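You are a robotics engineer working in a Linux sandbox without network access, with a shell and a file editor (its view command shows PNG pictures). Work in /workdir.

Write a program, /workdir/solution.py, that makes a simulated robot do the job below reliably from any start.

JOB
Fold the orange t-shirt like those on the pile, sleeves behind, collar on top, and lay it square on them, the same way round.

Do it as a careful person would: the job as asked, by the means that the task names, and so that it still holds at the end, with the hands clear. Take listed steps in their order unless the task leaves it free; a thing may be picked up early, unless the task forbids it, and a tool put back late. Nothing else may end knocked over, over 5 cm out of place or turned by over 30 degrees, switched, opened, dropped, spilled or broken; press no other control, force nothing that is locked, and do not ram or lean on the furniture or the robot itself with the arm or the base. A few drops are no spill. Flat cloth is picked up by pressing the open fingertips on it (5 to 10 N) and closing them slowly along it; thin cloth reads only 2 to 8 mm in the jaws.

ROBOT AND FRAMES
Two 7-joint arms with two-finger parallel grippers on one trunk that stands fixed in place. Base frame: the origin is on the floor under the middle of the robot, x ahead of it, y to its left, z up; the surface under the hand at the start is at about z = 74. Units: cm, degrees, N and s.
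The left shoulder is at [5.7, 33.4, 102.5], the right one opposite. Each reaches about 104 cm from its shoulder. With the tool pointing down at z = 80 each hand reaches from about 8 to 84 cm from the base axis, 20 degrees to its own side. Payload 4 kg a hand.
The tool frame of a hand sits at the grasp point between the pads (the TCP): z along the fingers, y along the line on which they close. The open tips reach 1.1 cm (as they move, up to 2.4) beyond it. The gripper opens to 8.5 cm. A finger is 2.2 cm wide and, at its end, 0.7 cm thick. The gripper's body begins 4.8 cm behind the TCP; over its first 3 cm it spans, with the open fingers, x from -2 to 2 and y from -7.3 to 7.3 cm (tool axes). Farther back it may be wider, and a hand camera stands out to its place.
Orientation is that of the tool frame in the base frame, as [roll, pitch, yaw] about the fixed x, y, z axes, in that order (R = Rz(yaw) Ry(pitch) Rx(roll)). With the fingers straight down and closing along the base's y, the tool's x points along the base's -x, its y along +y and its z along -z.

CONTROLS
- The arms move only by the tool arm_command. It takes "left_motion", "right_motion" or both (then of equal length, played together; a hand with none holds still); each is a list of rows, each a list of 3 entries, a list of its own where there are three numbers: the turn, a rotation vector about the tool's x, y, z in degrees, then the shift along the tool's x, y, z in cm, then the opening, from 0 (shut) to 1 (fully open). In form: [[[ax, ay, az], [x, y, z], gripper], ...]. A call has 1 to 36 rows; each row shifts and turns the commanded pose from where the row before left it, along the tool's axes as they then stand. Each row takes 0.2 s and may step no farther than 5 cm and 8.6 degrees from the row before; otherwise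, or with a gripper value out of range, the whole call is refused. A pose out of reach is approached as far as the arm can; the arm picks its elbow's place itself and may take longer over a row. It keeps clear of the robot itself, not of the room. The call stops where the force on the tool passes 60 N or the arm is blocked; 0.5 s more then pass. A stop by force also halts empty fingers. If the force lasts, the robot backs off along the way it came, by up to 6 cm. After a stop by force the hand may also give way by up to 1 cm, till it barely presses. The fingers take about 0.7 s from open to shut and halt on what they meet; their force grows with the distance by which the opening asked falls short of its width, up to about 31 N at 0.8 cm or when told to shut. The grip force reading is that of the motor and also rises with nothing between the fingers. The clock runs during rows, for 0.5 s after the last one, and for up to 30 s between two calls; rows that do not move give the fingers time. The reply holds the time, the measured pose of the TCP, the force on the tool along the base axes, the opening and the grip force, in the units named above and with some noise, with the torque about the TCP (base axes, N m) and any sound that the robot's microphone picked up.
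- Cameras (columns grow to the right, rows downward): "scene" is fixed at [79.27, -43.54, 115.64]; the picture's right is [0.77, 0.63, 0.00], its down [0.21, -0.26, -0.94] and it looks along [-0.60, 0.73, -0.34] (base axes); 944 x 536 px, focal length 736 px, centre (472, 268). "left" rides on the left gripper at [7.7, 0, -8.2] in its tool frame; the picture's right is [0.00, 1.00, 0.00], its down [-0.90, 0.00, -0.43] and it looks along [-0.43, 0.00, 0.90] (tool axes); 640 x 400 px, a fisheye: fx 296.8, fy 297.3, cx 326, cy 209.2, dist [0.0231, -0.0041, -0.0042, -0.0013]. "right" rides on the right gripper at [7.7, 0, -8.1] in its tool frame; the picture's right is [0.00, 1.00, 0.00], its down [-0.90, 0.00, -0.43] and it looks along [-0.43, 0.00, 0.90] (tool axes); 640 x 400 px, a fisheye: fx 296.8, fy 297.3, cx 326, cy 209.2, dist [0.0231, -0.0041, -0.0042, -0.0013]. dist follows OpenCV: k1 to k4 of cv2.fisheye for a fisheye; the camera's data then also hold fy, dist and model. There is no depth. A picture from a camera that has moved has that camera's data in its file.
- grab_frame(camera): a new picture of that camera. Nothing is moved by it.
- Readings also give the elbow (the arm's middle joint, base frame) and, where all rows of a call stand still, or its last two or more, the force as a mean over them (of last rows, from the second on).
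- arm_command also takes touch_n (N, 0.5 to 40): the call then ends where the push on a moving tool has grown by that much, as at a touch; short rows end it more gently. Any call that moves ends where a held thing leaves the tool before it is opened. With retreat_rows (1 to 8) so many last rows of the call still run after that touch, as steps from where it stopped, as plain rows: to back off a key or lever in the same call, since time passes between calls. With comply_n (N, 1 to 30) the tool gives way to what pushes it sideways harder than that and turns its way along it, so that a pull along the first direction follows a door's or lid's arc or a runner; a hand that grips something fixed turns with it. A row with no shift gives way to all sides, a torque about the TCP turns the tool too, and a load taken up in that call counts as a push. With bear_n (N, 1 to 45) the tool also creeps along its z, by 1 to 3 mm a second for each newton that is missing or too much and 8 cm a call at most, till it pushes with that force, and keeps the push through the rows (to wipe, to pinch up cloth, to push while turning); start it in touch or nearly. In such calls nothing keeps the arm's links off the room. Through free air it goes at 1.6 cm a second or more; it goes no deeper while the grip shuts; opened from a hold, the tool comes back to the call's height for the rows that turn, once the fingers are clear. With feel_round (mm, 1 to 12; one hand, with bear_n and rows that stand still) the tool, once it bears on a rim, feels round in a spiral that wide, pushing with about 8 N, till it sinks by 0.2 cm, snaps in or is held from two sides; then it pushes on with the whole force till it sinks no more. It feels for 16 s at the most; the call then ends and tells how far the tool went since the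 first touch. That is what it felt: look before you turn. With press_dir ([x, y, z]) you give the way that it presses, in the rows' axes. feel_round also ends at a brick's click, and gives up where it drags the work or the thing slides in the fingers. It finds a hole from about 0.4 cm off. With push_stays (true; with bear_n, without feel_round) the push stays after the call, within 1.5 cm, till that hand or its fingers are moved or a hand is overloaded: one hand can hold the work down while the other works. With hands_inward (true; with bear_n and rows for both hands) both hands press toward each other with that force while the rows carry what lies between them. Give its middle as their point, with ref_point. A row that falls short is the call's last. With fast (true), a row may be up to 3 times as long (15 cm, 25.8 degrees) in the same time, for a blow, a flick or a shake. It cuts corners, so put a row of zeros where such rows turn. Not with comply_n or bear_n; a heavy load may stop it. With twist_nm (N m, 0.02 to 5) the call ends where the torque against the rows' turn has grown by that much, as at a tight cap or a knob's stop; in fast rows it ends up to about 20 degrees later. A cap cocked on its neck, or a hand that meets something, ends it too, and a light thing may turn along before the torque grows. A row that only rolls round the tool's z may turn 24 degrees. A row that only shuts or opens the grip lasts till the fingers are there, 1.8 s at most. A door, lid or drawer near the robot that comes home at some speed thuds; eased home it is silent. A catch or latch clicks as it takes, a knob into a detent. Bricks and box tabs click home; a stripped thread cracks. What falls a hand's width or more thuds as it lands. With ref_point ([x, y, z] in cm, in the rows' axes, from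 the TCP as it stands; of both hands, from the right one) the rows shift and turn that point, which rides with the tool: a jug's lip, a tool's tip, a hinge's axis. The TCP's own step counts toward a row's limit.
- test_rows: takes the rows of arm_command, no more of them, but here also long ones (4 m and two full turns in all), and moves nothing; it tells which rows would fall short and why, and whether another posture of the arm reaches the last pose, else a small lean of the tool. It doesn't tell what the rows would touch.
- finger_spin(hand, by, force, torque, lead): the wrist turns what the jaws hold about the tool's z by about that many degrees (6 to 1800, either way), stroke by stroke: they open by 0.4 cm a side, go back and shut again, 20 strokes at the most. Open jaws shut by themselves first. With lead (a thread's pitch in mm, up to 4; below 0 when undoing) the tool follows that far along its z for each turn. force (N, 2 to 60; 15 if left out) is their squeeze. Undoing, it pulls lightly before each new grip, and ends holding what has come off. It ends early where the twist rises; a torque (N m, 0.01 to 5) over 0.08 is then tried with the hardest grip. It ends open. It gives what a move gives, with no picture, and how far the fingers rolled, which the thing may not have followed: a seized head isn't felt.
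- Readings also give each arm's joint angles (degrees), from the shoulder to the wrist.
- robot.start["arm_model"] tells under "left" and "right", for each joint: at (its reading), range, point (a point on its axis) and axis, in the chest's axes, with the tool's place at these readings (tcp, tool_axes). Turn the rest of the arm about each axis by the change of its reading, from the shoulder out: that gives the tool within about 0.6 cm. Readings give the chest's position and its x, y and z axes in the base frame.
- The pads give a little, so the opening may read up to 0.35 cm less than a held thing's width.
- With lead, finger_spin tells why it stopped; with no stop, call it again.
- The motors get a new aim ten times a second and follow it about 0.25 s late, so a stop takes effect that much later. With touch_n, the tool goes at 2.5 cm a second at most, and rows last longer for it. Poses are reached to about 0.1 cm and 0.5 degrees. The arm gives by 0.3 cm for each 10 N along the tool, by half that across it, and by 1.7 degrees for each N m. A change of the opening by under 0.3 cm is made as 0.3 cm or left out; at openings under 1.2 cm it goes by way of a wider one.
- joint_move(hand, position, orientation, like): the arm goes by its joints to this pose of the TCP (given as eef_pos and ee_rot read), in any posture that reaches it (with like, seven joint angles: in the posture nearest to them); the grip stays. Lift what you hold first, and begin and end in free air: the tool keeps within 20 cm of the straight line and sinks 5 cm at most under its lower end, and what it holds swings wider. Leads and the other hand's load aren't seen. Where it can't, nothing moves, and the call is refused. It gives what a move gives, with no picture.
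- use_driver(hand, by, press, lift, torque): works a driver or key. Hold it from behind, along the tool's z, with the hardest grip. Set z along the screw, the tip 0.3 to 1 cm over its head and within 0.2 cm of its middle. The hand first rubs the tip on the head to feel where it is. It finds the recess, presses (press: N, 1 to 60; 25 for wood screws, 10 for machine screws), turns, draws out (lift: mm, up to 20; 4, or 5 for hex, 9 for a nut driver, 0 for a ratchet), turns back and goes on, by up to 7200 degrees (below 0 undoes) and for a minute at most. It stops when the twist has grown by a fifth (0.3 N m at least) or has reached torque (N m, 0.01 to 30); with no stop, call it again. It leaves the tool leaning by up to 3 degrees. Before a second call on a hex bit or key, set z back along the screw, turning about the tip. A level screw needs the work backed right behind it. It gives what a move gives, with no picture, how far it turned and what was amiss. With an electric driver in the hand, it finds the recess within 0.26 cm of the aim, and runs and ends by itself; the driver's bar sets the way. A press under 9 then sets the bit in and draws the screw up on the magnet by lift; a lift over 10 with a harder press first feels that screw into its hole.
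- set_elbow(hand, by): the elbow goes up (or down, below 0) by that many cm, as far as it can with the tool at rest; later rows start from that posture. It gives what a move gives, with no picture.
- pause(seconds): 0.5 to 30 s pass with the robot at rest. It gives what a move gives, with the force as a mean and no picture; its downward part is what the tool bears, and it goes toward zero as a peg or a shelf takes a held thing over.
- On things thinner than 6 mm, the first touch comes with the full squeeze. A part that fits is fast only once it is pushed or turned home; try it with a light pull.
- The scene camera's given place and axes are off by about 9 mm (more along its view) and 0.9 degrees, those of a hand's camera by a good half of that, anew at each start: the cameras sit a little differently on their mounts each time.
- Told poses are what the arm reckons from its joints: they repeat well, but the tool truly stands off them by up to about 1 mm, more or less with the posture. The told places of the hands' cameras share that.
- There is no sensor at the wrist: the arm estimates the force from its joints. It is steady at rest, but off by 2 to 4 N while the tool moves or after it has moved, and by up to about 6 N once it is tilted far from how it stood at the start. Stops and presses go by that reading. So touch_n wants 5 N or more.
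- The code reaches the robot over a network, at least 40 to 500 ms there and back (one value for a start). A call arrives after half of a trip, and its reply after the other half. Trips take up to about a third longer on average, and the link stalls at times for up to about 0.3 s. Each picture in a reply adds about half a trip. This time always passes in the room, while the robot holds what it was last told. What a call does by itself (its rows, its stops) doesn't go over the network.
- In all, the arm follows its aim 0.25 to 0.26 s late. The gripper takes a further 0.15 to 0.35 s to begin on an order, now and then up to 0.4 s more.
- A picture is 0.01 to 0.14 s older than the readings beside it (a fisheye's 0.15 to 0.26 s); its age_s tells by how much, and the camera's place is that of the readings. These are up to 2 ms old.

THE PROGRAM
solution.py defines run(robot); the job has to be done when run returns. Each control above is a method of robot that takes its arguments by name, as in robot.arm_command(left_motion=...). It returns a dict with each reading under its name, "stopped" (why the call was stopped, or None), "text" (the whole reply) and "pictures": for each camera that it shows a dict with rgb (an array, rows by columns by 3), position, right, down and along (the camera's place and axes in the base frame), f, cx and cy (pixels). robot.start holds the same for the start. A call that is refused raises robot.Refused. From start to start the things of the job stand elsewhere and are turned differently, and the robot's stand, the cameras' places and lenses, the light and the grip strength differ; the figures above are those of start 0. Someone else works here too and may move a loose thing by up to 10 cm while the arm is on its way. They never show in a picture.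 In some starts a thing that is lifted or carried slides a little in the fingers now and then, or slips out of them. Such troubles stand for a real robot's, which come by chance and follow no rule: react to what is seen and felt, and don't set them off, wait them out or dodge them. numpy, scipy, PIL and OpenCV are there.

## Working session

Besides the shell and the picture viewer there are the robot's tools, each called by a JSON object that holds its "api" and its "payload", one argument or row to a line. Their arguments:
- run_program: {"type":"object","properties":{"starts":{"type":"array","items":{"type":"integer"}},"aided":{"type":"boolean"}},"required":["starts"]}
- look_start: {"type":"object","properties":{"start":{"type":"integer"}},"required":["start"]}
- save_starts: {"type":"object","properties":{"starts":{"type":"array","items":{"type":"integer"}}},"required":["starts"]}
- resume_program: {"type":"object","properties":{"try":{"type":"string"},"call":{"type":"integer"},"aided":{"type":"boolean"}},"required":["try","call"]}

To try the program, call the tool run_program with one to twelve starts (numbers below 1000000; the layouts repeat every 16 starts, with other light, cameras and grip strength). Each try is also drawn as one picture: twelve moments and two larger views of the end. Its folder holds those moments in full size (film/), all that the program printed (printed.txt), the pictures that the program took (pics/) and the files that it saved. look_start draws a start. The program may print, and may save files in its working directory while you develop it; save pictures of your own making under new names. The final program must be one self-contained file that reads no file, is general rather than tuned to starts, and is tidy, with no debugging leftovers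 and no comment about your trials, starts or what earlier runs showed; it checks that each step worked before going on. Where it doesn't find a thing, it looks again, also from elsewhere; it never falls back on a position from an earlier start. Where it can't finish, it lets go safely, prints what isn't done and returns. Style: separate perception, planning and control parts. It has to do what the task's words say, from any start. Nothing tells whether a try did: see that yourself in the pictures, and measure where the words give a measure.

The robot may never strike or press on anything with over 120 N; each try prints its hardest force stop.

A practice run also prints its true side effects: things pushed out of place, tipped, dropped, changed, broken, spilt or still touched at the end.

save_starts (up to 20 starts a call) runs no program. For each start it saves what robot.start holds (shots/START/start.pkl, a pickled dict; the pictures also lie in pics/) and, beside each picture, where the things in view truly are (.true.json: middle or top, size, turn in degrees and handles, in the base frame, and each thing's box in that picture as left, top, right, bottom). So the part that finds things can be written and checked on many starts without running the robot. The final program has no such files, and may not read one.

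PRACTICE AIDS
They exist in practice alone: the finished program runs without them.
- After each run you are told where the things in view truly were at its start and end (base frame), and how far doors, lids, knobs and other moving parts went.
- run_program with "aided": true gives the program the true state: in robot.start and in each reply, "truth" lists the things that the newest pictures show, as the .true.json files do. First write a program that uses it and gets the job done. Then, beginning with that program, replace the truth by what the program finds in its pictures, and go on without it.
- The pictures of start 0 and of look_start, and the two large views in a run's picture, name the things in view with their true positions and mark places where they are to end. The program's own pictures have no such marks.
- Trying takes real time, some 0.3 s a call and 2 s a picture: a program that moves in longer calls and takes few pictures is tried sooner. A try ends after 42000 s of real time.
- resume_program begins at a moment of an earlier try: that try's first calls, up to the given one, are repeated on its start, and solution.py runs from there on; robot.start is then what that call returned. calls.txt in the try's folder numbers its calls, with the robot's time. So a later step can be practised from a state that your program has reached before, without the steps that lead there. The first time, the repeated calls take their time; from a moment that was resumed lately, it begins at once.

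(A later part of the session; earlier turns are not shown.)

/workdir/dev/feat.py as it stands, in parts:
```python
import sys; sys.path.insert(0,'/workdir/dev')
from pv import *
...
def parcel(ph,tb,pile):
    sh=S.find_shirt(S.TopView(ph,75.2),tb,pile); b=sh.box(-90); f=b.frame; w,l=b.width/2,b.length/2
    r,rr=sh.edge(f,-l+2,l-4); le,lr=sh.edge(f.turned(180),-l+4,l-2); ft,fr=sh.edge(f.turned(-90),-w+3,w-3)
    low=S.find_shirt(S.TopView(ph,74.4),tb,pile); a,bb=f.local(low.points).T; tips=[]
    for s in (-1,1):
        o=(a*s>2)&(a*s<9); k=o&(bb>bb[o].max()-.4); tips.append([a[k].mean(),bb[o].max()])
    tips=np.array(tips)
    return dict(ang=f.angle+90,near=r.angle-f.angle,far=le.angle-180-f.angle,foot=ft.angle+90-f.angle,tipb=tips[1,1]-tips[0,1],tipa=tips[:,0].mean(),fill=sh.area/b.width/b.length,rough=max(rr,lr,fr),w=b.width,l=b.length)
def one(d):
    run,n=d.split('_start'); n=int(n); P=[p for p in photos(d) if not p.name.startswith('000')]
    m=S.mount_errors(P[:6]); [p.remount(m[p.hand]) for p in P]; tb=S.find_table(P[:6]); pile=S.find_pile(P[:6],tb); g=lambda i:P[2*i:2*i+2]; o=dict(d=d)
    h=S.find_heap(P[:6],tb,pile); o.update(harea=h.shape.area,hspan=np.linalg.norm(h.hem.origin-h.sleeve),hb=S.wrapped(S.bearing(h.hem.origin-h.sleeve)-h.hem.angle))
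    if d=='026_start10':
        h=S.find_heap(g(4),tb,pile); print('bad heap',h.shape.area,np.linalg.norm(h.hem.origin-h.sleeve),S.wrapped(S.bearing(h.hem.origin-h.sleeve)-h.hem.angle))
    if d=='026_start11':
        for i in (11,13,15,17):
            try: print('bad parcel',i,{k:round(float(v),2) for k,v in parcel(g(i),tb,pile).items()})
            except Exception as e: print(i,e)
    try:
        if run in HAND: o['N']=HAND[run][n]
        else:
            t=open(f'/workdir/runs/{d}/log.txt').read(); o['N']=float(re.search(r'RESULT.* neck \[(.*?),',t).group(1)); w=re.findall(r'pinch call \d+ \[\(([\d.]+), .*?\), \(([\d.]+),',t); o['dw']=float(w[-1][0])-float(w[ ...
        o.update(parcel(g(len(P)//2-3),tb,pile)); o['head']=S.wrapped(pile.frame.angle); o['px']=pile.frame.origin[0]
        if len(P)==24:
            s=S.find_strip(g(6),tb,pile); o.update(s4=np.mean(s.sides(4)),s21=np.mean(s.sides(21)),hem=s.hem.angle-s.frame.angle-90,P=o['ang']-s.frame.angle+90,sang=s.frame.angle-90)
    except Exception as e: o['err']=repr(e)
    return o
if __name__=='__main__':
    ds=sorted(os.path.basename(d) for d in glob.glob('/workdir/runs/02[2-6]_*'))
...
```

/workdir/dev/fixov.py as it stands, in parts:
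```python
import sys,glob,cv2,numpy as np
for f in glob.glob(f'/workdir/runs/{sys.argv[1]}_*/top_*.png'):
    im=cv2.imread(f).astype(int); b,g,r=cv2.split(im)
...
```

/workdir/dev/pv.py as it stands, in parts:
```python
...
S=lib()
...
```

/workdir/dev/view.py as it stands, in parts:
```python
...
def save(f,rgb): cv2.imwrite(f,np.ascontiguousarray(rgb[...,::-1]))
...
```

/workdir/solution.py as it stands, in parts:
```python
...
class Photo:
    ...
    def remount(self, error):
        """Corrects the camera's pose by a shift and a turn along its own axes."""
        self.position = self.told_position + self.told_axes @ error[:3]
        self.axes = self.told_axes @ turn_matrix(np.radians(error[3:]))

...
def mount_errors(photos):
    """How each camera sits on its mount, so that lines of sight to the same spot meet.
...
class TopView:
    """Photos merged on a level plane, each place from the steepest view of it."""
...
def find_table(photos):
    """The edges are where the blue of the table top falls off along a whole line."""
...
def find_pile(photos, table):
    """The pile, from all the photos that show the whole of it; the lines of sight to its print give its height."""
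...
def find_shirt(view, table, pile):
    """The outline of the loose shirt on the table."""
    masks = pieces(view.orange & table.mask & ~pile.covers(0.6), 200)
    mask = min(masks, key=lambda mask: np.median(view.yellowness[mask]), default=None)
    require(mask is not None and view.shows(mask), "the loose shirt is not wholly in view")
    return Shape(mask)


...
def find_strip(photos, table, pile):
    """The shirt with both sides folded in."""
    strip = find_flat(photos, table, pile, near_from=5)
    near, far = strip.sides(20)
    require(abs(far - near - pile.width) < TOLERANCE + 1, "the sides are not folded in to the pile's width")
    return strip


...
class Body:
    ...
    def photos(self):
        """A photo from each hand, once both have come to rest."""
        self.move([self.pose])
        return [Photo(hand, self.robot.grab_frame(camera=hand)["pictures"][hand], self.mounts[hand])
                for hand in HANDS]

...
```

{"api": "run_program", "payload": {
  "starts": [1,4,5,6,8,9,10,11,12,13,14,15],
  "aided": true
}}

```text
start 1: the program ran to its end; ended at 160 s after 76 calls; force stops 0; side effects: none; picture: runs/027_start1/film.png
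truly, at the start (base frame, cm): orange t-shirt middle [39.8, -3.9, 74.9], its own corners (two of the hem, then the upper outer ends) [[42.8, -2.6, 74.8], [51.2, 4.5, 75.5], [45.8, -27.0, 74.1], [50.5, 1.9, 74.8]], the middle of its top edge [52.5, -2.0, 74.2], 46% lying open; o letter block middle [45.8, -38.0, 77.1], turned -109.0 degrees; h letter block middle [53.6, -38.0, 77.1], turned -99.0 degrees; w letter block middle [38.0, -38.0, 77.1], turned -88.0 degrees; r letter block middle [45.8, -45.5, 77.1], turned 83.0 degrees; e letter block middle [53.6, -45.5, 77.1], turned -95.0 degrees; p letter block middle [38.0, -45.5, 77.1], turned -75.0 degrees; r letter block middle [45.8, -53.0, 77.1], turned -82.0 degrees; e letter block middle [53.6, -53.0, 77.1], turned -83.0 degrees; e letter block middle [38.0, -53.0, 77.1], turned 95.0 degrees; folded orange t-shirt middle [72.0, -5.2, 77.1], turned -106.0 degrees; stepped sign base middle [64.0, -53.0, 78.1], turned -90.0 degrees; folded orange t-shirt middle [73.0, -5.2, 75.0], turned -109.0 degrees; t letter block middle [53.6, -60.5, 77.1], turned -92.0 degrees
truly, at the end (base frame, cm): orange t-shirt middle [71.5, -4.9, 79.4], its own corners (two of the hem, then the upper outer ends) [[81.8, -3.5, 79.4], [79.3, -12.2, 79.3], [77.5, -2.8, 80.2], [73.9, -8.4, 79.6]], the middle of its top edge [82.2, -7.4, 78.5], 28% lying open; folded orange t-shirt middle [72.0, -5.2, 77.1], turned -106.0 degrees; h letter block middle [53.6, -38.0, 77.1], turned -99.0 degrees; folded orange t-shirt middle [73.0, -5.2, 75.0], turned -109.0 degrees; o letter block middle [45.8, -38.0, 77.1], turned -109.0 degrees; e letter block middle [53.6, -45.5, 77.1], turned -95.0 degrees; w letter block middle [38.0, -38.0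, 77.1], turned -88.0 degrees; r letter block middle [45.8, -45.5, 77.1], turned 83.0 degrees; p letter block middle [38.0, -45.5, 77.1], turned -75.0 degrees; e letter block middle [53.6, -53.0, 77.1], turned -83.0 degrees; stepped sign base middle [64.0, -53.0, 78.1], turned -90.0 degrees
The shirt lies folded on the pile.

start 4: the program ran to its end; ended at 179 s after 76 calls; force stops 0; side effects: none; picture: runs/027_start4/film.png
truly, at the start (base frame, cm): orange t-shirt middle [39.0, -11.9, 74.9], its own corners (two of the hem, then the upper outer ends) [[41.7, -10.1, 74.8], [48.9, -1.9, 75.5], [48.4, -33.8, 74.1], [48.6, -4.6, 74.8]], the middle of its top edge [51.1, -8.1, 74.2], 46% lying open; o letter block middle [45.8, -48.0, 77.1], turned -109.0 degrees; h letter block middle [53.6, -48.0, 77.1], turned -99.0 degrees; w letter block middle [38.0, -48.0, 77.1], turned -88.0 degrees; folded orange t-shirt middle [74.1, -11.5, 77.1], turned -95.0 degrees; folded orange t-shirt middle [75.1, -11.6, 75.0], turned -98.0 degrees; r letter block middle [45.8, -55.5, 77.1], turned 83.0 degrees; e letter block middle [53.6, -55.5, 77.1], turned -95.0 degrees; p letter block middle [38.0, -55.5, 77.1], turned -75.0 degrees; yellow bar towel middle [70.6, 40.1, 74.4], its own corners [[65.9, 58.7, 74.1], [73.0, 45.1, 74.3], [72.6, 32.0, 74.3], [65.7, 52.0, 74.2]], 44% lying open; r letter block middle [45.8, -63.0, 77.1], turned -82.0 degrees
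truly, at the end (base frame, cm): orange t-shirt middle [72.8, -11.3, 79.5], its own corners (two of the hem, then the upper outer ends) [[81.7, -8.4, 78.8], [80.2, -18.4, 78.7], [78.9, -7.7, 80.9], [76.8, -16.1, 80.1]], the middle of its top edge [84.5, -12.6, 78.3], 28% lying open; folded orange t-shirt middle [74.1, -11.5, 77.1], turned -95.0 degrees; folded orange t-shirt middle [75.1, -11.6, 75.0], turned -98.0 degrees; h letter block middle [53.6, -48.0, 77.1], turned -99.0 degrees; o letter block middle [45.8, -48.0, 77.1], turned -109.0 degrees; e letter block middle [53.6, -55.5, 77.1], turned -95.0 degrees; w letter block middle [38.0, -48.0, 77.1], turned -88.0 degrees; r letter block middle [45.8, -55.5, 77.1], turned 83.0 degrees
The shirt lies folded on the pile.

start 5: the program ran to its end; ended at 165 s after 76 calls; force stops 0; side effects: none; picture: runs/027_start5/film.png
truly, at the start (base frame, cm): orange t-shirt middle [33.8, 8.5, 74.9], its own corners (two of the hem, then the upper outer ends) [[36.5, 10.2, 74.9], [43.7, 18.5, 75.5], [43.2, -13.4, 74.1], [43.4, 15.8, 74.8]], the middle of its top edge [46.0, 12.3, 74.2], 46% lying open; folded orange t-shirt middle [71.0, -0.3, 77.1], turned -68.0 degrees; h letter block middle [48.6, -28.0, 77.1], turned -99.0 degrees; folded orange t-shirt middle [71.8, 0.5, 75.0], turned -71.0 degrees; o letter block middle [40.8, -28.0, 77.1], turned -109.0 degrees; e letter block middle [48.6, -35.5, 77.1], turned -95.0 degrees; w letter block middle [33.0, -28.0, 77.1], turned -88.0 degrees; r letter block middle [40.8, -35.5, 77.1], turned 83.0 degrees; yellow bar towel middle [65.6, 60.0, 74.4], its own corners [[60.9, 78.7, 74.1], [68.0, 65.0, 74.3], [67.6, 51.9, 74.3], [60.7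, 72.0, 74.2]], 44% lying open; p letter block middle [33.0, -35.5, 77.1], turned -75.0 degrees; e letter block middle [48.6, -43.0, 77.1], turned -83.0 degrees; stepped sign base middle [59.0, -43.0, 78.1], turned -90.0 degrees; r letter block middle [40.8, -43.0, 77.1], turned -82.0 degrees
truly, at the end (base frame, cm): orange t-shirt middle [70.0, -0.4, 79.5], its own corners (two of the hem, then the upper outer ends) [[76.4, 6.7, 78.6], [80.9, -1.1, 78.8], [73.4, 5.3, 80.7], [75.0, -3.0, 79.1]], the middle of its top edge [80.8, 4.0, 78.3], 29% lying open; h letter block middle [48.6, -28.0, 77.1], turned -99.0 degrees; folded orange t-shirt middle [71.0, -0.3, 77.1], turned -68.0 degrees; o letter block middle [40.8, -28.0, 77.1], turned -109.0 degrees; folded orange t-shirt middle [71.8, 0.5, 75.0], turned -71.0 degrees; e letter block middle [48.6, -35.5, 77.1], turned -95.0 degrees; r letter block middle [40.8, -35.5, 77.1], turned 83.0 degrees; w letter block middle [33.0, -28.0, 77.1], turned -88.0 degrees; stepped sign base middle [59.0, -43.0, 78.1], turned -90.0 degrees; e letter block middle [48.6, -43.0, 77.1], turned -83.0 degrees; p letter block middle [33.0, -35.5, 77.1], turned -75.0 degrees; r letter block middle [40.8, -43.0, 77.1], turned -82.0 degrees; leaflet middle [80.9, -43.0, 87.3], turned -90.0 degrees
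The shirt lies folded on the pile.

start 6: the program ran to its end; ended at 204 s after 80 calls; force stops 0; side effects: none; picture: runs/027_start6/film.png
truly, at the start (base frame, cm): orange t-shirt middle [35.7, -12.6, 74.9], its own corners (two of the hem, then the upper outer ends) [[38.5, -10.8, 74.8], [45.6, -2.5, 75.5], [45.4, -34.4, 74.1], [45.3, -5.2, 74.8]], the middle of its top edge [47.8, -8.7, 74.2], 46% lying open; h letter block middle [48.6, -48.0, 77.1], turned -99.0 degrees; o letter block middle [40.8, -48.0, 77.1], turned -109.0 degrees; e letter block middle [48.6, -55.5, 77.1], turned -95.0 degrees; r letter block middle [40.8, -55.5, 77.1], turned 83.0 degrees; w letter block middle [33.0, -48.0, 77.1], turned -88.0 degrees; p letter block middle [33.0, -55.5, 77.1], turned -75.0 degrees; e letter block middle [48.6, -63.0, 77.1], turned -83.0 degrees; r letter block middle [40.8, -63.0, 77.1], turned -82.0 degrees; stepped sign base middle [59.0, -63.0, 78.1], turned -90.0 degrees; e letter block middle [33.0, -63.0, 77.1], turned 96.0 degrees; t letter block middle [48.6, -70.5, 77.1], turned -92.0 degrees; folded orange t-shirt middle [68.3, -21.0, 77.1], turned -74.0 degrees; folded orange t-shirt middle [69.2, -19.8, 75.0], turned -76.0 degrees; leaflet middle [80.9, -63.0, 87.3], turned -90.0 degrees
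truly, at the end (base frame, cm): orange t-shirt middle [65.6, -20.7, 79.4], its own corners (two of the hem, then the upper outer ends) [[72.1, -12.6, 79.0], [76.7, -21.3, 78.7], [66.8, -15.3, 80.8], [70.6, -23.5, 79.3]], the middle of its top edge [76.2, -15.8, 78.3], 29% lying open; folded orange t-shirt middle [68.3, -21.0, 77.1], turned -74.0 degrees; h letter block middle [48.6, -48.0, 77.1], turned -99.0 degrees; o letter block middle [40.8, -48.0, 77.1], turned -109.0 degrees; folded orange t-shirt middle [69.2, -19.8, 75.0], turned -76.0 degrees; w letter block middle [33.0, -48.0, 77.1], turned -88.0 degrees; e letter block middle [48.6, -55.5, 77.1], turned -95.0 degrees; r letter block middle [40.8, -55.5, 77.1], turned 83.0 degrees; p letter block middle [33.0, -55.5, 77.1], turned -75.0 degrees
Stopped, as the shirt does not lie square on the pile. Not done: lay it square on the pile.

start 8: the program ran to its end; ended at 160 s after 76 calls; force stops 0; side effects: none; picture: runs/027_start8/film.png
truly, at the start (base frame, cm): orange t-shirt middle [34.2, 5.9, 74.9], its own corners (two of the hem, then the upper outer ends) [[37.1, 7.5, 74.8], [44.7, 15.3, 75.5], [42.4, -16.5, 74.1], [44.3, 12.7, 74.8]], the middle of its top edge [46.6, 9.0, 74.2], 46% lying open; h letter block middle [48.6, -38.0, 77.1], turned -99.0 degrees; o letter block middle [40.8, -38.0, 77.1], turned -109.0 degrees; e letter block middle [48.6, -45.5, 77.1], turned -95.0 degrees; w letter block middle [33.0, -38.0, 77.1], turned -88.0 degrees; r letter block middle [40.8, -45.5, 77.1], turned 83.0 degrees; folded orange t-shirt middle [68.3, -3.5, 77.1], turned -87.0 degrees; p letter block middle [33.0, -45.5, 77.1], turned -75.0 degrees; folded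 orange t-shirt middle [69.4, -2.9, 75.0], turned -89.0 degrees; e letter block middle [48.6, -53.0, 77.1], turned -83.0 degrees; r letter block middle [40.8, -53.0, 77.1], turned -82.0 degrees; stepped sign base middle [59.0, -53.0, 78.1], turned -90.0 degrees; yellow bar towel middle [65.6, 50.1, 74.4], its own corners [[60.9, 68.7, 74.1], [68.0, 55.1, 74.3], [67.6, 42.0, 74.3], [60.7, 62.0, 74.2]], 44% lying open; e letter block middle [33.0, -53.0, 77.1], turned 96.0 degrees
truly, at the end (base frame, cm): orange t-shirt middle [67.5, -3.5, 79.5], its own corners (two of the hem, then the upper outer ends) [[77.2, 3.6, 78.7], [77.0, -6.5, 79.1], [71.3, 0.7, 80.7], [72.2, -7.5, 80.2]], the middle of its top edge [78.5, -2.6, 78.3], 28% lying open; folded orange t-shirt middle [68.3, -3.5, 77.1], turned -87.0 degrees; folded orange t-shirt middle [69.4, -2.9, 75.0], turned -89.0 degrees; h letter block middle [48.6, -38.0, 77.1], turned -99.0 degrees; o letter block middle [40.8, -38.0, 77.1], turned -109.0 degrees; e letter block middle [48.6, -45.5, 77.1], turned -95.0 degrees; w letter block middle [33.0, -38.0, 77.1], turned -88.0 degrees; r letter block middle [40.8, -45.5, 77.1], turned 83.0 degrees; p letter block middle [33.0, -45.5, 77.1], turned -75.0 degrees
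The shirt lies folded on the pile.

start 9: the program ran to its end; ended at 174 s after 76 calls; force stops 0; side effects: none; picture: runs/027_start9/film.png
truly, at the start (base frame, cm): orange t-shirt middle [34.5, 4.4, 74.9], its own corners (two of the hem, then the upper outer ends) [[37.2, 6.2, 74.8], [44.1, 14.7, 75.5], [44.7, -17.3, 74.1], [43.9, 12.0, 74.8]], the middle of its top edge [46.6, 8.5, 74.2], 46% lying open; o letter block middle [40.8, -38.0, 77.1], turned -109.0 degrees; h letter block middle [48.6, -38.0, 77.1], turned -99.0 degrees; w letter block middle [33.0, -38.0, 77.1], turned -88.0 degrees; folded orange t-shirt middle [67.2, -12.7, 77.1], turned -71.0 degrees; folded orange t-shirt middle [68.1, -11.7, 75.0], turned -74.0 degrees; r letter block middle [40.8, -45.5, 77.1], turned 83.0 degrees; e letter block middle [48.6, -45.5, 77.1], turned -95.0 degrees; p letter block middle [33.0, -45.5, 77.1], turned -75.0 degrees
truly, at the end (base frame, cm): orange t-shirt middle [65.3, -13.3, 79.4], its own corners (two of the hem, then the upper outer ends) [[73.0, -6.0, 79.1], [75.5, -14.8, 79.1], [67.0, -7.8, 80.2], [69.8, -16.0, 79.0]], the middle of its top edge [76.1, -9.1, 78.3], 28% lying open; h letter block middle [48.6, -38.0, 77.1], turned -99.0 degrees; o letter block middle [40.8, -38.0, 77.1], turned -109.0 degrees; folded orange t-shirt middle [67.2, -12.7, 77.1], turned -71.0 degrees; e letter block middle [48.6, -45.5, 77.1], turned -95.0 degrees; folded orange t-shirt middle [68.1, -11.7, 75.0], turned -74.0 degrees; r letter block middle [40.8, -45.5, 77.1], turned 83.0 degrees; w letter block middle [33.0, -38.0, 77.1], turned -88.0 degrees; p letter block middle [33.0, -45.5, 77.1], turned -75.0 degrees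; e letter block middle [48.6, -53.0, 77.1], turned -83.0 degrees; stepped sign base middle [59.0, -53.0, 78.1], turned -90.0 degrees; r letter block middle [40.8, -53.0, 77.1], turned -82.0 degrees; e letter block middle [33.0, -53.0, 77.1], turned 96.0 degrees; t letter block middle [48.6, -60.5, 77.1], turned -92.0 degrees; leaflet middle [80.9, -53.0, 87.3], turned -90.0 degrees
The shirt lies folded on the pile.

start 10: the program ran to its end; ended at 187 s after 76 calls; force stops 0; side effects: none; picture: runs/027_start10/film.png
truly, at the start (base frame, cm): orange t-shirt middle [38.0, 7.5, 74.9], its own corners (two of the hem, then the upper outer ends) [[40.8, 9.1, 74.8], [48.2, 17.2, 75.5], [46.8, -14.7, 74.1], [47.9, 14.5, 74.8]], the middle of its top edge [50.3, 10.9, 74.2], 46% lying open; h letter block middle [53.6, -28.0, 77.1], turned -99.0 degrees; o letter block middle [45.8, -28.0, 77.1], turned -109.0 degrees; w letter block middle [38.0, -28.0, 77.1], turned -88.0 degrees; e letter block middle [53.6, -35.5, 77.1], turned -95.0 degrees; folded orange t-shirt middle [74.1, 6.1, 77.1], turned -104.0 degrees; r letter block middle [45.8, -35.5, 77.1], turned 83.0 degrees; folded orange t-shirt middle [75.1, 6.1, 75.0], turned -106.0 degrees; p letter block middle [38.0, -35.5, 77.1], turned -75.0 degrees; yellow bar towel middle [70.6, 60.0, 74.4], its own corners [[65.9, 78.7, 74.1], [73.0, 65.0, 74.3], [72.6, 51.9, 74.3], [65.7, 72.0, 74.2]], 44% lying open; e letter block middle [53.6, -43.0, 77.1], turned -83.0 degrees; r letter block middle [45.8, -43.0, 77.1], turned -82.0 degrees; stepped sign base middle [64.0, -43.0, 78.1], turned -90.0 degrees; e letter block middle [38.0, -43.0, 77.1], turned 95.0 degrees
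truly, at the end (base frame, cm): orange t-shirt middle [73.2, 6.4, 79.3], its own corners (two of the hem, then the upper outer ends) [[83.1, 7.9, 79.2], [81.2, -3.3, 78.6], [79.3, 9.2, 80.3], [75.9, 2.4, 78.9]], the middle of its top edge [84.2, 4.1, 78.3], 29% lying open; folded orange t-shirt middle [74.1, 6.1, 77.1], turned -104.0 degrees; h letter block middle [53.6, -28.0, 77.1], turned -99.0 degrees; folded orange t-shirt middle [75.1, 6.1, 75.0], turned -106.0 degrees; o letter block middle [45.8, -28.0, 77.1], turned -109.0 degrees; e letter block middle [53.6, -35.5, 77.1], turned -95.0 degrees; w letter block middle [38.0, -28.0, 77.1], turned -88.0 degrees; r letter block middle [45.8, -35.5, 77.1], turned 83.0 degrees; p letter block middle [38.0, -35.5, 77.1], turned -75.0 degrees
The shirt lies folded on the pile.

start 11: the program ran to its end; ended at 153 s after 76 calls; force stops 0; side effects: none; picture: runs/027_start11/film.png
truly, at the start (base frame, cm): orange t-shirt middle [43.4, -9.7, 74.9], its own corners (two of the hem, then the upper outer ends) [[46.3, -8.2, 74.8], [54.1, -0.6, 75.5], [51.0, -32.4, 74.1], [53.6, -3.3, 74.8]], the middle of its top edge [55.8, -7.0, 74.2], 46% lying open; w letter block middle [43.0, -48.0, 77.1], turned -88.0 degrees; o letter block middle [50.8, -48.0, 77.1], turned -109.0 degrees; h letter block middle [58.6, -48.0, 77.1], turned -99.0 degrees; p letter block middle [43.0, -55.5, 77.1], turned -75.0 degrees; folded orange t-shirt middle [76.0, -12.4, 77.1], turned -81.0 degrees; r letter block middle [50.8, -55.5, 77.1], turned 83.0 degrees; folded orange t-shirt middle [77.1, -11.3, 75.0], turned -83.0 degrees; e letter block middle [58.6, -55.5, 77.1], turned -95.0 degrees
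truly, at the end (base frame, cm): orange t-shirt middle [75.0, -12.8, 79.6], its own corners (two of the hem, then the upper outer ends) [[83.4, -7.6, 78.9], [84.8, -16.0, 78.9], [79.8, -8.2, 80.7], [78.7, -14.7, 79.1]], the middle of its top edge [86.2, -10.9, 78.3], 27% lying open; folded orange t-shirt middle [76.0, -12.4, 77.1], turned -81.0 degrees; folded orange t-shirt middle [77.1, -11.3, 75.0], turned -83.0 degrees; h letter block middle [58.6, -48.0, 77.1], turned -99.0 degrees; o letter block middle [50.8, -48.0, 77.1], turned -109.0 degrees; w letter block middle [43.0, -48.0, 77.1], turned -88.0 degrees; e letter block middle [58.6, -55.5, 77.1], turned -95.0 degrees; r letter block middle [50.8, -55.5, 77.1], turned 83.0 degrees; p letter block middle [43.0, -55.5, 77.1], turned -75.0 degrees
The shirt lies folded on the pile.

start 12: the program ran to its end; ended at 176 s after 76 calls; force stops 0; side effects: none; picture: runs/027_start12/film.png
truly, at the start (base frame, cm): orange t-shirt middle [33.4, 13.5, 74.9], its own corners (two of the hem, then the upper outer ends) [[36.2, 15.1, 74.8], [43.8, 23.0, 75.5], [41.8, -8.9, 74.1], [43.4, 20.3, 74.8]], the middle of its top edge [45.7, 16.7, 74.2], 46% lying open; o letter block middle [40.8, -28.0, 77.1], turned -109.0 degrees; w letter block middle [33.0, -28.0, 77.1], turned -88.0 degrees; h letter block middle [48.6, -28.0, 77.1], turned -99.0 degrees; folded orange t-shirt middle [68.6, -2.1, 77.1], turned -88.0 degrees; folded orange t-shirt middle [69.6, -1.6, 75.0], turned -90.0 degrees; p letter block middle [33.0, -35.5, 77.1], turned -75.0 degrees; r letter block middle [40.8, -35.5, 77.1], turned 83.0 degrees; e letter block middle [48.6, -35.5, 77.1], turned -95.0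 degrees; yellow bar towel middle [65.6, 60.1, 74.4], its own corners [[60.9, 78.7, 74.1], [68.0, 65.1, 74.3], [67.6, 52.0, 74.3], [60.7, 72.0, 74.2]], 44% lying open
truly, at the end (base frame, cm): orange t-shirt middle [67.8, -2.1, 79.5], its own corners (two of the hem, then the upper outer ends) [[75.7, 2.3, 78.6], [78.4, -9.1, 79.1], [72.4, 1.7, 80.7], [73.1, -6.1, 78.9]], the middle of its top edge [79.1, -1.4, 78.3], 28% lying open; h letter block middle [48.6, -28.0, 77.1], turned -99.0 degrees; o letter block middle [40.8, -28.0, 77.1], turned -109.0 degrees; folded orange t-shirt middle [68.6, -2.1, 77.1], turned -88.0 degrees; e letter block middle [48.6, -35.5, 77.1], turned -95.0 degrees; folded orange t-shirt middle [69.6, -1.6, 75.0], turned -90.0 degrees; r letter block middle [40.8, -35.5, 77.1], turned 83.0 degrees; w letter block middle [33.0, -28.0, 77.1], turned -88.0 degrees; stepped sign base middle [59.0, -43.0, 78.1], turned -90.0 degrees; e letter block middle [48.6, -43.0, 77.1], turned -83.0 degrees; p letter block middle [33.0, -35.5, 77.1], turned -75.0 degrees; r letter block middle [40.8, -43.0, 77.1], turned -82.0 degrees; leaflet middle [80.9, -43.0, 87.3], turned -90.0 degrees; e letter block middle [33.0, -43.0, 77.1], turned 96.0 degrees; t letter block middle [48.6, -50.5, 77.1], turned -92.0 degrees
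The shirt lies folded on the pile.

start 13: the program ran to its end; ended at 156 s after 76 calls; force stops 0; side effects: none; picture: runs/027_start13/film.png
truly, at the start (base frame, cm): orange t-shirt middle [45.3, -2.8, 74.9], its own corners (two of the hem, then the upper outer ends) [[48.2, -1.4, 74.8], [56.3, 5.9, 75.6], [52.0, -25.7, 74.1], [55.7, 3.3, 74.8]], the middle of its top edge [57.8, -0.5, 74.2], 46% lying open; w letter block middle [43.0, -38.0, 77.1], turned -88.0 degrees; o letter block middle [50.8, -38.0, 77.1], turned -109.0 degrees; h letter block middle [58.6, -38.0, 77.1], turned -99.0 degrees; p letter block middle [43.0, -45.5, 77.1], turned -75.0 degrees; r letter block middle [50.8, -45.5, 77.1], turned 83.0 degrees; e letter block middle [58.6, -45.5, 77.1], turned -95.0 degrees
truly, at the end (base frame, cm): orange t-shirt middle [75.5, -12.4, 79.4], its own corners (two of the hem, then the upper outer ends) [[81.6, -4.8, 79.2], [86.2, -13.2, 79.3], [78.4, -7.3, 80.7], [79.3, -11.3, 78.6]], the middle of its top edge [85.4, -6.9, 78.3], 29% lying open; h letter block middle [58.6, -38.0, 77.1], turned -99.0 degrees; o letter block middle [50.8, -38.0, 77.1], turned -109.0 degrees; folded orange t-shirt middle [76.4, -12.3, 77.1], turned -67.0 degrees; e letter block middle [58.6, -45.5, 77.1], turned -95.0 degrees; folded orange t-shirt middle [77.2, -11.6, 75.0], turned -70.0 degrees; w letter block middle [43.0, -38.0, 77.1], turned -88.0 degrees; r letter block middle [50.8, -45.5, 77.1], turned 83.0 degrees; p letter block middle [43.0, -45.5, 77.1], turned -75.0 degrees; e letter block middle [58.6, -53.0, 77.1], turned -83.0 degrees; stepped sign base middle [69.0, -53.0, 78.1], turned -90.0 degrees;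 r letter block middle [50.8, -53.0, 77.1], turned -82.0 degrees; e letter block middle [43.0, -53.0, 77.1], turned 95.0 degrees; t letter block middle [58.6, -60.5, 77.1], turned -92.0 degrees
The shirt lies folded on the pile.

start 14: the program ran to its end; ended at 185 s after 76 calls; force stops 0; side effects: none; picture: runs/027_start14/film.png
truly, at the start (base frame, cm): orange t-shirt middle [39.2, 2.9, 74.9], its own corners (two of the hem, then the upper outer ends) [[42.0, 4.6, 74.8], [49.2, 12.9, 75.6], [48.5, -19.1, 74.1], [48.9, 10.2, 74.8]], the middle of its top edge [51.4, 6.6, 74.2], 46% lying open; h letter block middle [53.6, -38.0, 77.1], turned -99.0 degrees; o letter block middle [45.8, -38.0, 77.1], turned -109.0 degrees; w letter block middle [38.0, -38.0, 77.1], turned -88.0 degrees; folded orange t-shirt middle [72.4, -7.5, 77.1], turned -114.0 degrees; e letter block middle [53.6, -45.5, 77.1], turned -95.0 degrees; r letter block middle [45.8, -45.5, 77.1], turned 83.0 degrees; folded orange t-shirt middle [73.3, -7.0, 75.0], turned -117.0 degrees; p letter block middle [38.0, -45.5, 77.1], turned -75.0 degrees; e letter block middle [53.6, -53.0, 77.1], turned -83.0 degrees; r letter block middle [45.8, -53.0, 77.1], turned -82.0 degrees
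truly, at the end (base frame, cm): orange t-shirt middle [71.7, -6.6, 79.5], its own corners (two of the hem, then the upper outer ends) [[81.0, -6.9, 78.9], [77.8, -15.0, 78.6], [78.4, -4.9, 80.8], [73.5, -11.7, 79.7]], the middle of its top edge [82.4, -10.5, 78.3], 28% lying open; h letter block middle [53.6, -38.0, 77.1], turned -99.0 degrees; folded orange t-shirt middle [72.4, -7.5, 77.1], turned -114.0 degrees; o letter block middle [45.8, -38.0, 77.1], turned -109.0 degrees; e letter block middle [53.6, -45.5, 77.1], turned -95.0 degrees; w letter block middle [38.0, -38.0, 77.1], turned -88.0 degrees; r letter block middle [45.8, -45.5, 77.1], turned 83.0 degrees; p letter block middle [38.0, -45.5, 77.1], turned -75.0 degrees; e letter block middle [53.6, -53.0, 77.1], turned -83.0 degrees; stepped sign base middle [64.0, -53.0, 78.1], turned -90.0 degrees; r letter block middle [45.8, -53.0, 77.1], turned -82.0 degrees
The shirt lies folded on the pile.

start 15: the program ran to its end; ended at 157 s after 76 calls; force stops 0; side effects: none; picture: runs/027_start15/film.png
truly, at the start (base frame, cm): orange t-shirt middle [39.9, 5.6, 74.9], its own corners (two of the hem, then the upper outer ends) [[42.8, 7.1, 74.8], [50.6, 14.7, 75.5], [47.5, -17.1, 74.1], [50.1, 12.0, 74.8]], the middle of its top edge [52.3, 8.3, 74.2], 46% lying open; o letter block middle [45.8, -33.0, 77.1], turned -109.0 degrees; w letter block middle [38.0, -33.0, 77.1], turned -88.0 degrees; h letter block middle [53.6, -33.0, 77.1], turned -99.0 degrees; r letter block middle [45.8, -40.5, 77.1], turned 83.0 degrees; p letter block middle [38.0, -40.5, 77.1], turned -75.0 degrees; e letter block middle [53.6, -40.5, 77.1], turned -95.0 degrees; folded orange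 t-shirt middle [74.6, -7.6, 77.1], turned -96.0 degrees; r letter block middle [45.8, -48.0, 77.1], turned -82.0 degrees; e letter block middle [38.0, -48.0, 77.1], turned 96.0 degrees; folded orange t-shirt middle [75.6, -7.9, 75.0], turned -99.0 degrees; yellow bar towel middle [70.6, 55.1, 74.4], its own corners [[65.9, 73.7, 74.1], [73.0, 60.1, 74.3], [72.6, 47.0, 74.3], [65.7, 67.0, 74.2]], 44% lying open; e letter block middle [53.6, -48.0, 77.1], turned -83.0 degrees
truly, at the end (base frame, cm): orange t-shirt middle [73.7, -7.4, 79.4], its own corners (two of the hem, then the upper outer ends) [[82.6, -5.0, 79.7], [82.6, -18.3, 78.8], [78.7, -3.4, 80.8], [77.1, -11.5, 78.7]], the middle of its top edge [84.7, -6.7, 78.6], 29% lying open; h letter block middle [53.6, -33.0, 77.1], turned -99.0 degrees; o letter block middle [45.8, -33.0, 77.1], turned -109.0 degrees; folded orange t-shirt middle [74.6, -7.6, 77.1], turned -96.0 degrees; e letter block middle [53.6, -40.5, 77.1], turned -95.0 degrees; folded orange t-shirt middle [75.6, -7.9, 75.0], turned -99.0 degrees; r letter block middle [45.8, -40.5, 77.1], turned 83.0 degrees; w letter block middle [38.0, -33.0, 77.1], turned -88.0 degrees; stepped sign base middle [64.0, -48.0, 78.1], turned -90.0 degrees; e letter block middle [53.6, -48.0, 77.1], turned -83.0 degrees; p letter block middle [38.0, -40.5, 77.1], turned -75.0 degrees; r letter block middle [45.8, -48.0, 77.1], turned -82.0 degrees; leaflet middle [85.9, -48.0, 87.3], turned -90.0 degrees; e letter block middle [38.0, -48.0, 77.1], turned 96.0 degrees; t letter block middle [53.6, -55.5, 77.1], turned -92.0 degrees
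The shirt lies folded on the pile.
```

```bash
cd /workdir && cat src/[a-d]_*.py > solution.py && cat > dev/sum2.py <<'E'
import sys; sys.path.insert(0,'/workdir/dev')
from feat import *
def one2(d):
    t=open(f'/workdir/runs/{d}/log.txt').read(); o=[re.search(r'^V (.*)',t,re.M).group(1),'s'+d.split('start')[1]]; r1=lambda *v:str(np.round(np.hstack(v),1).tolist())
    try:
        P=[p for p in photos(d) if not p.name.startswith('000')]; m=S.mount_errors(P[:6]); [p.remount(m[p.hand]) for p in P]; tb=S.find_table(P[:6]); pile=S.find_pile(P[:6],tb); g=lambda i:P[2*i:2*i+2]; n=len(P)//2
        s=S.find_strip(g(n-6),tb,pile); q=parcel(g(n-3),tb,pile); a=q['ang']-s.frame.angle+90
        r=re.search(r'RESULT neck (\[.*?\]) corners (\[.*?\]\]) own (\[.*\]\]) top (.*)',t); C=np.array(ast.literal_eval(r.group(2))); own=ast.literal_eval(r.group(3))
        o+=[f'n{n}','hem',r1(s.hem.angle-s.frame.angle-90),'near,far,foot',r1(a+q['near'],a+q['far'],a+q['foot']),'w',r1(q['w']),'N',r.group(1),'H',r1(own[0][0],own[1][0]),'sh',r1(sorted(C[C[:,1]>0,0])),'foot',r1(C[C[:,1]<0][np.argsort(C[C[:,1]<0,0]),1]),r.group(4)]
        import off; off.save(d,'c',g(n-3),75.2,S.find_shirt(S.TopView(g(n-3),75.2),tb,pile).centre,14,16,2); off.save(d,'d',P[-2:],79.5,pile.frame.origin,16,16,2.5,[pile.corners])
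    except Exception as e: o.append(repr(e))
    return ' '.join(o).replace(', ',',')
if __name__=='__main__':
    with Pool(6) as p: print('\n'.join(sorted(p.map(one2,[os.path.basename(d) for d in glob.glob(f'/workdir/runs/{sys.argv[1]}_*')]))))
E
OMP_NUM_THREADS=1 python3 dev/sum2.py 027
```

```text
0.2 0.2 s12 n12 hem [7.3] near,far,foot [8.7,7.4,7.3] w [18.2] N [-0.3,10.5] H [-4.1,7.3] sh [-9.4,9.7] foot [-10.7,-10.1] 81.8
0.2 0.2 s5 n12 hem [6.2] near,far,foot [5.8,5.2,2.5] w [18.1] N [-0.3,10.7] H [-4.5,4.5] sh [-9.5,9.7] foot [-10.6,-10.7] 81.5
0.2 0.2 s9 n12 hem [6.2] near,far,foot [5.4,2.7,5.7] w [18.1] N [-0.5,9.6] H [-4.4,4.7] sh [-9.4,8.7] foot [-11.1,-11.4] 81.6
0.2 0.8 s1 n12 hem [5.1] near,far,foot [2.7,2.7,0.9] w [18.0] N [-0.7,10.4] H [-4.3,4.7] sh [-9.7,8.4] foot [-10.3,-10.7] 81.3
0.2 0.8 s11 n12 hem [5.9] near,far,foot [8.1,8.9,7.4] w [17.9] N [0.1,10.3] H [-3.6,4.9] sh [-8.0,10.0] foot [-10.9,-10.7] 81.5
0.2 0.8 s14 n12 hem [3.2] near,far,foot [3.4,3.6,1.6] w [17.6] N [-1.3,10.4] H [-4.0,4.7] sh [-10.2,8.7] foot [-11.2,-10.4] 81.7
1.0 0.2 s10 n12 hem [5.4] near,far,foot [5.4,6.7,5.9] w [18.0] N [-0.5,10.3] H [-3.9,7.4] sh [-9.5,8.6] foot [-11.1,-10.8] 81.3
1.0 0.2 s13 n12 hem [5.2] near,far,foot [3.9,3.4,4.6] w [18.6] N [-1.5,10.4] H [-4.9,4.7] sh [-10.4,9.3] foot [-11.1,-9.9] 81.5
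1.0 0.2 s6 Trouble('the loose shirt is not wholly in view')
1.0 0.8 s15 n12 hem [7.8] near,far,foot [6.1,9.4,9.0] w [18.1] N [-2.0,10.0] H [-3.4,9.8] sh [-9.8,9.8] foot [-10.9,-9.7] 81.4
1.0 0.8 s4 n12 hem [6.2] near,far,foot [4.6,5.9,4.1] w [17.4] N [0.2,10.5] H [-3.8,6.3] sh [-9.0,9.3] foot [-11.3,-11.1] 81.6
1.0 0.8 s8 n12 hem [8.3] near,far,foot [11.0,7.8,9.4] w [18.3] N [-0.4,10.2] H [-6.6,3.5] sh [-9.1,8.6] foot [-10.2,-10.2] 81.7
```

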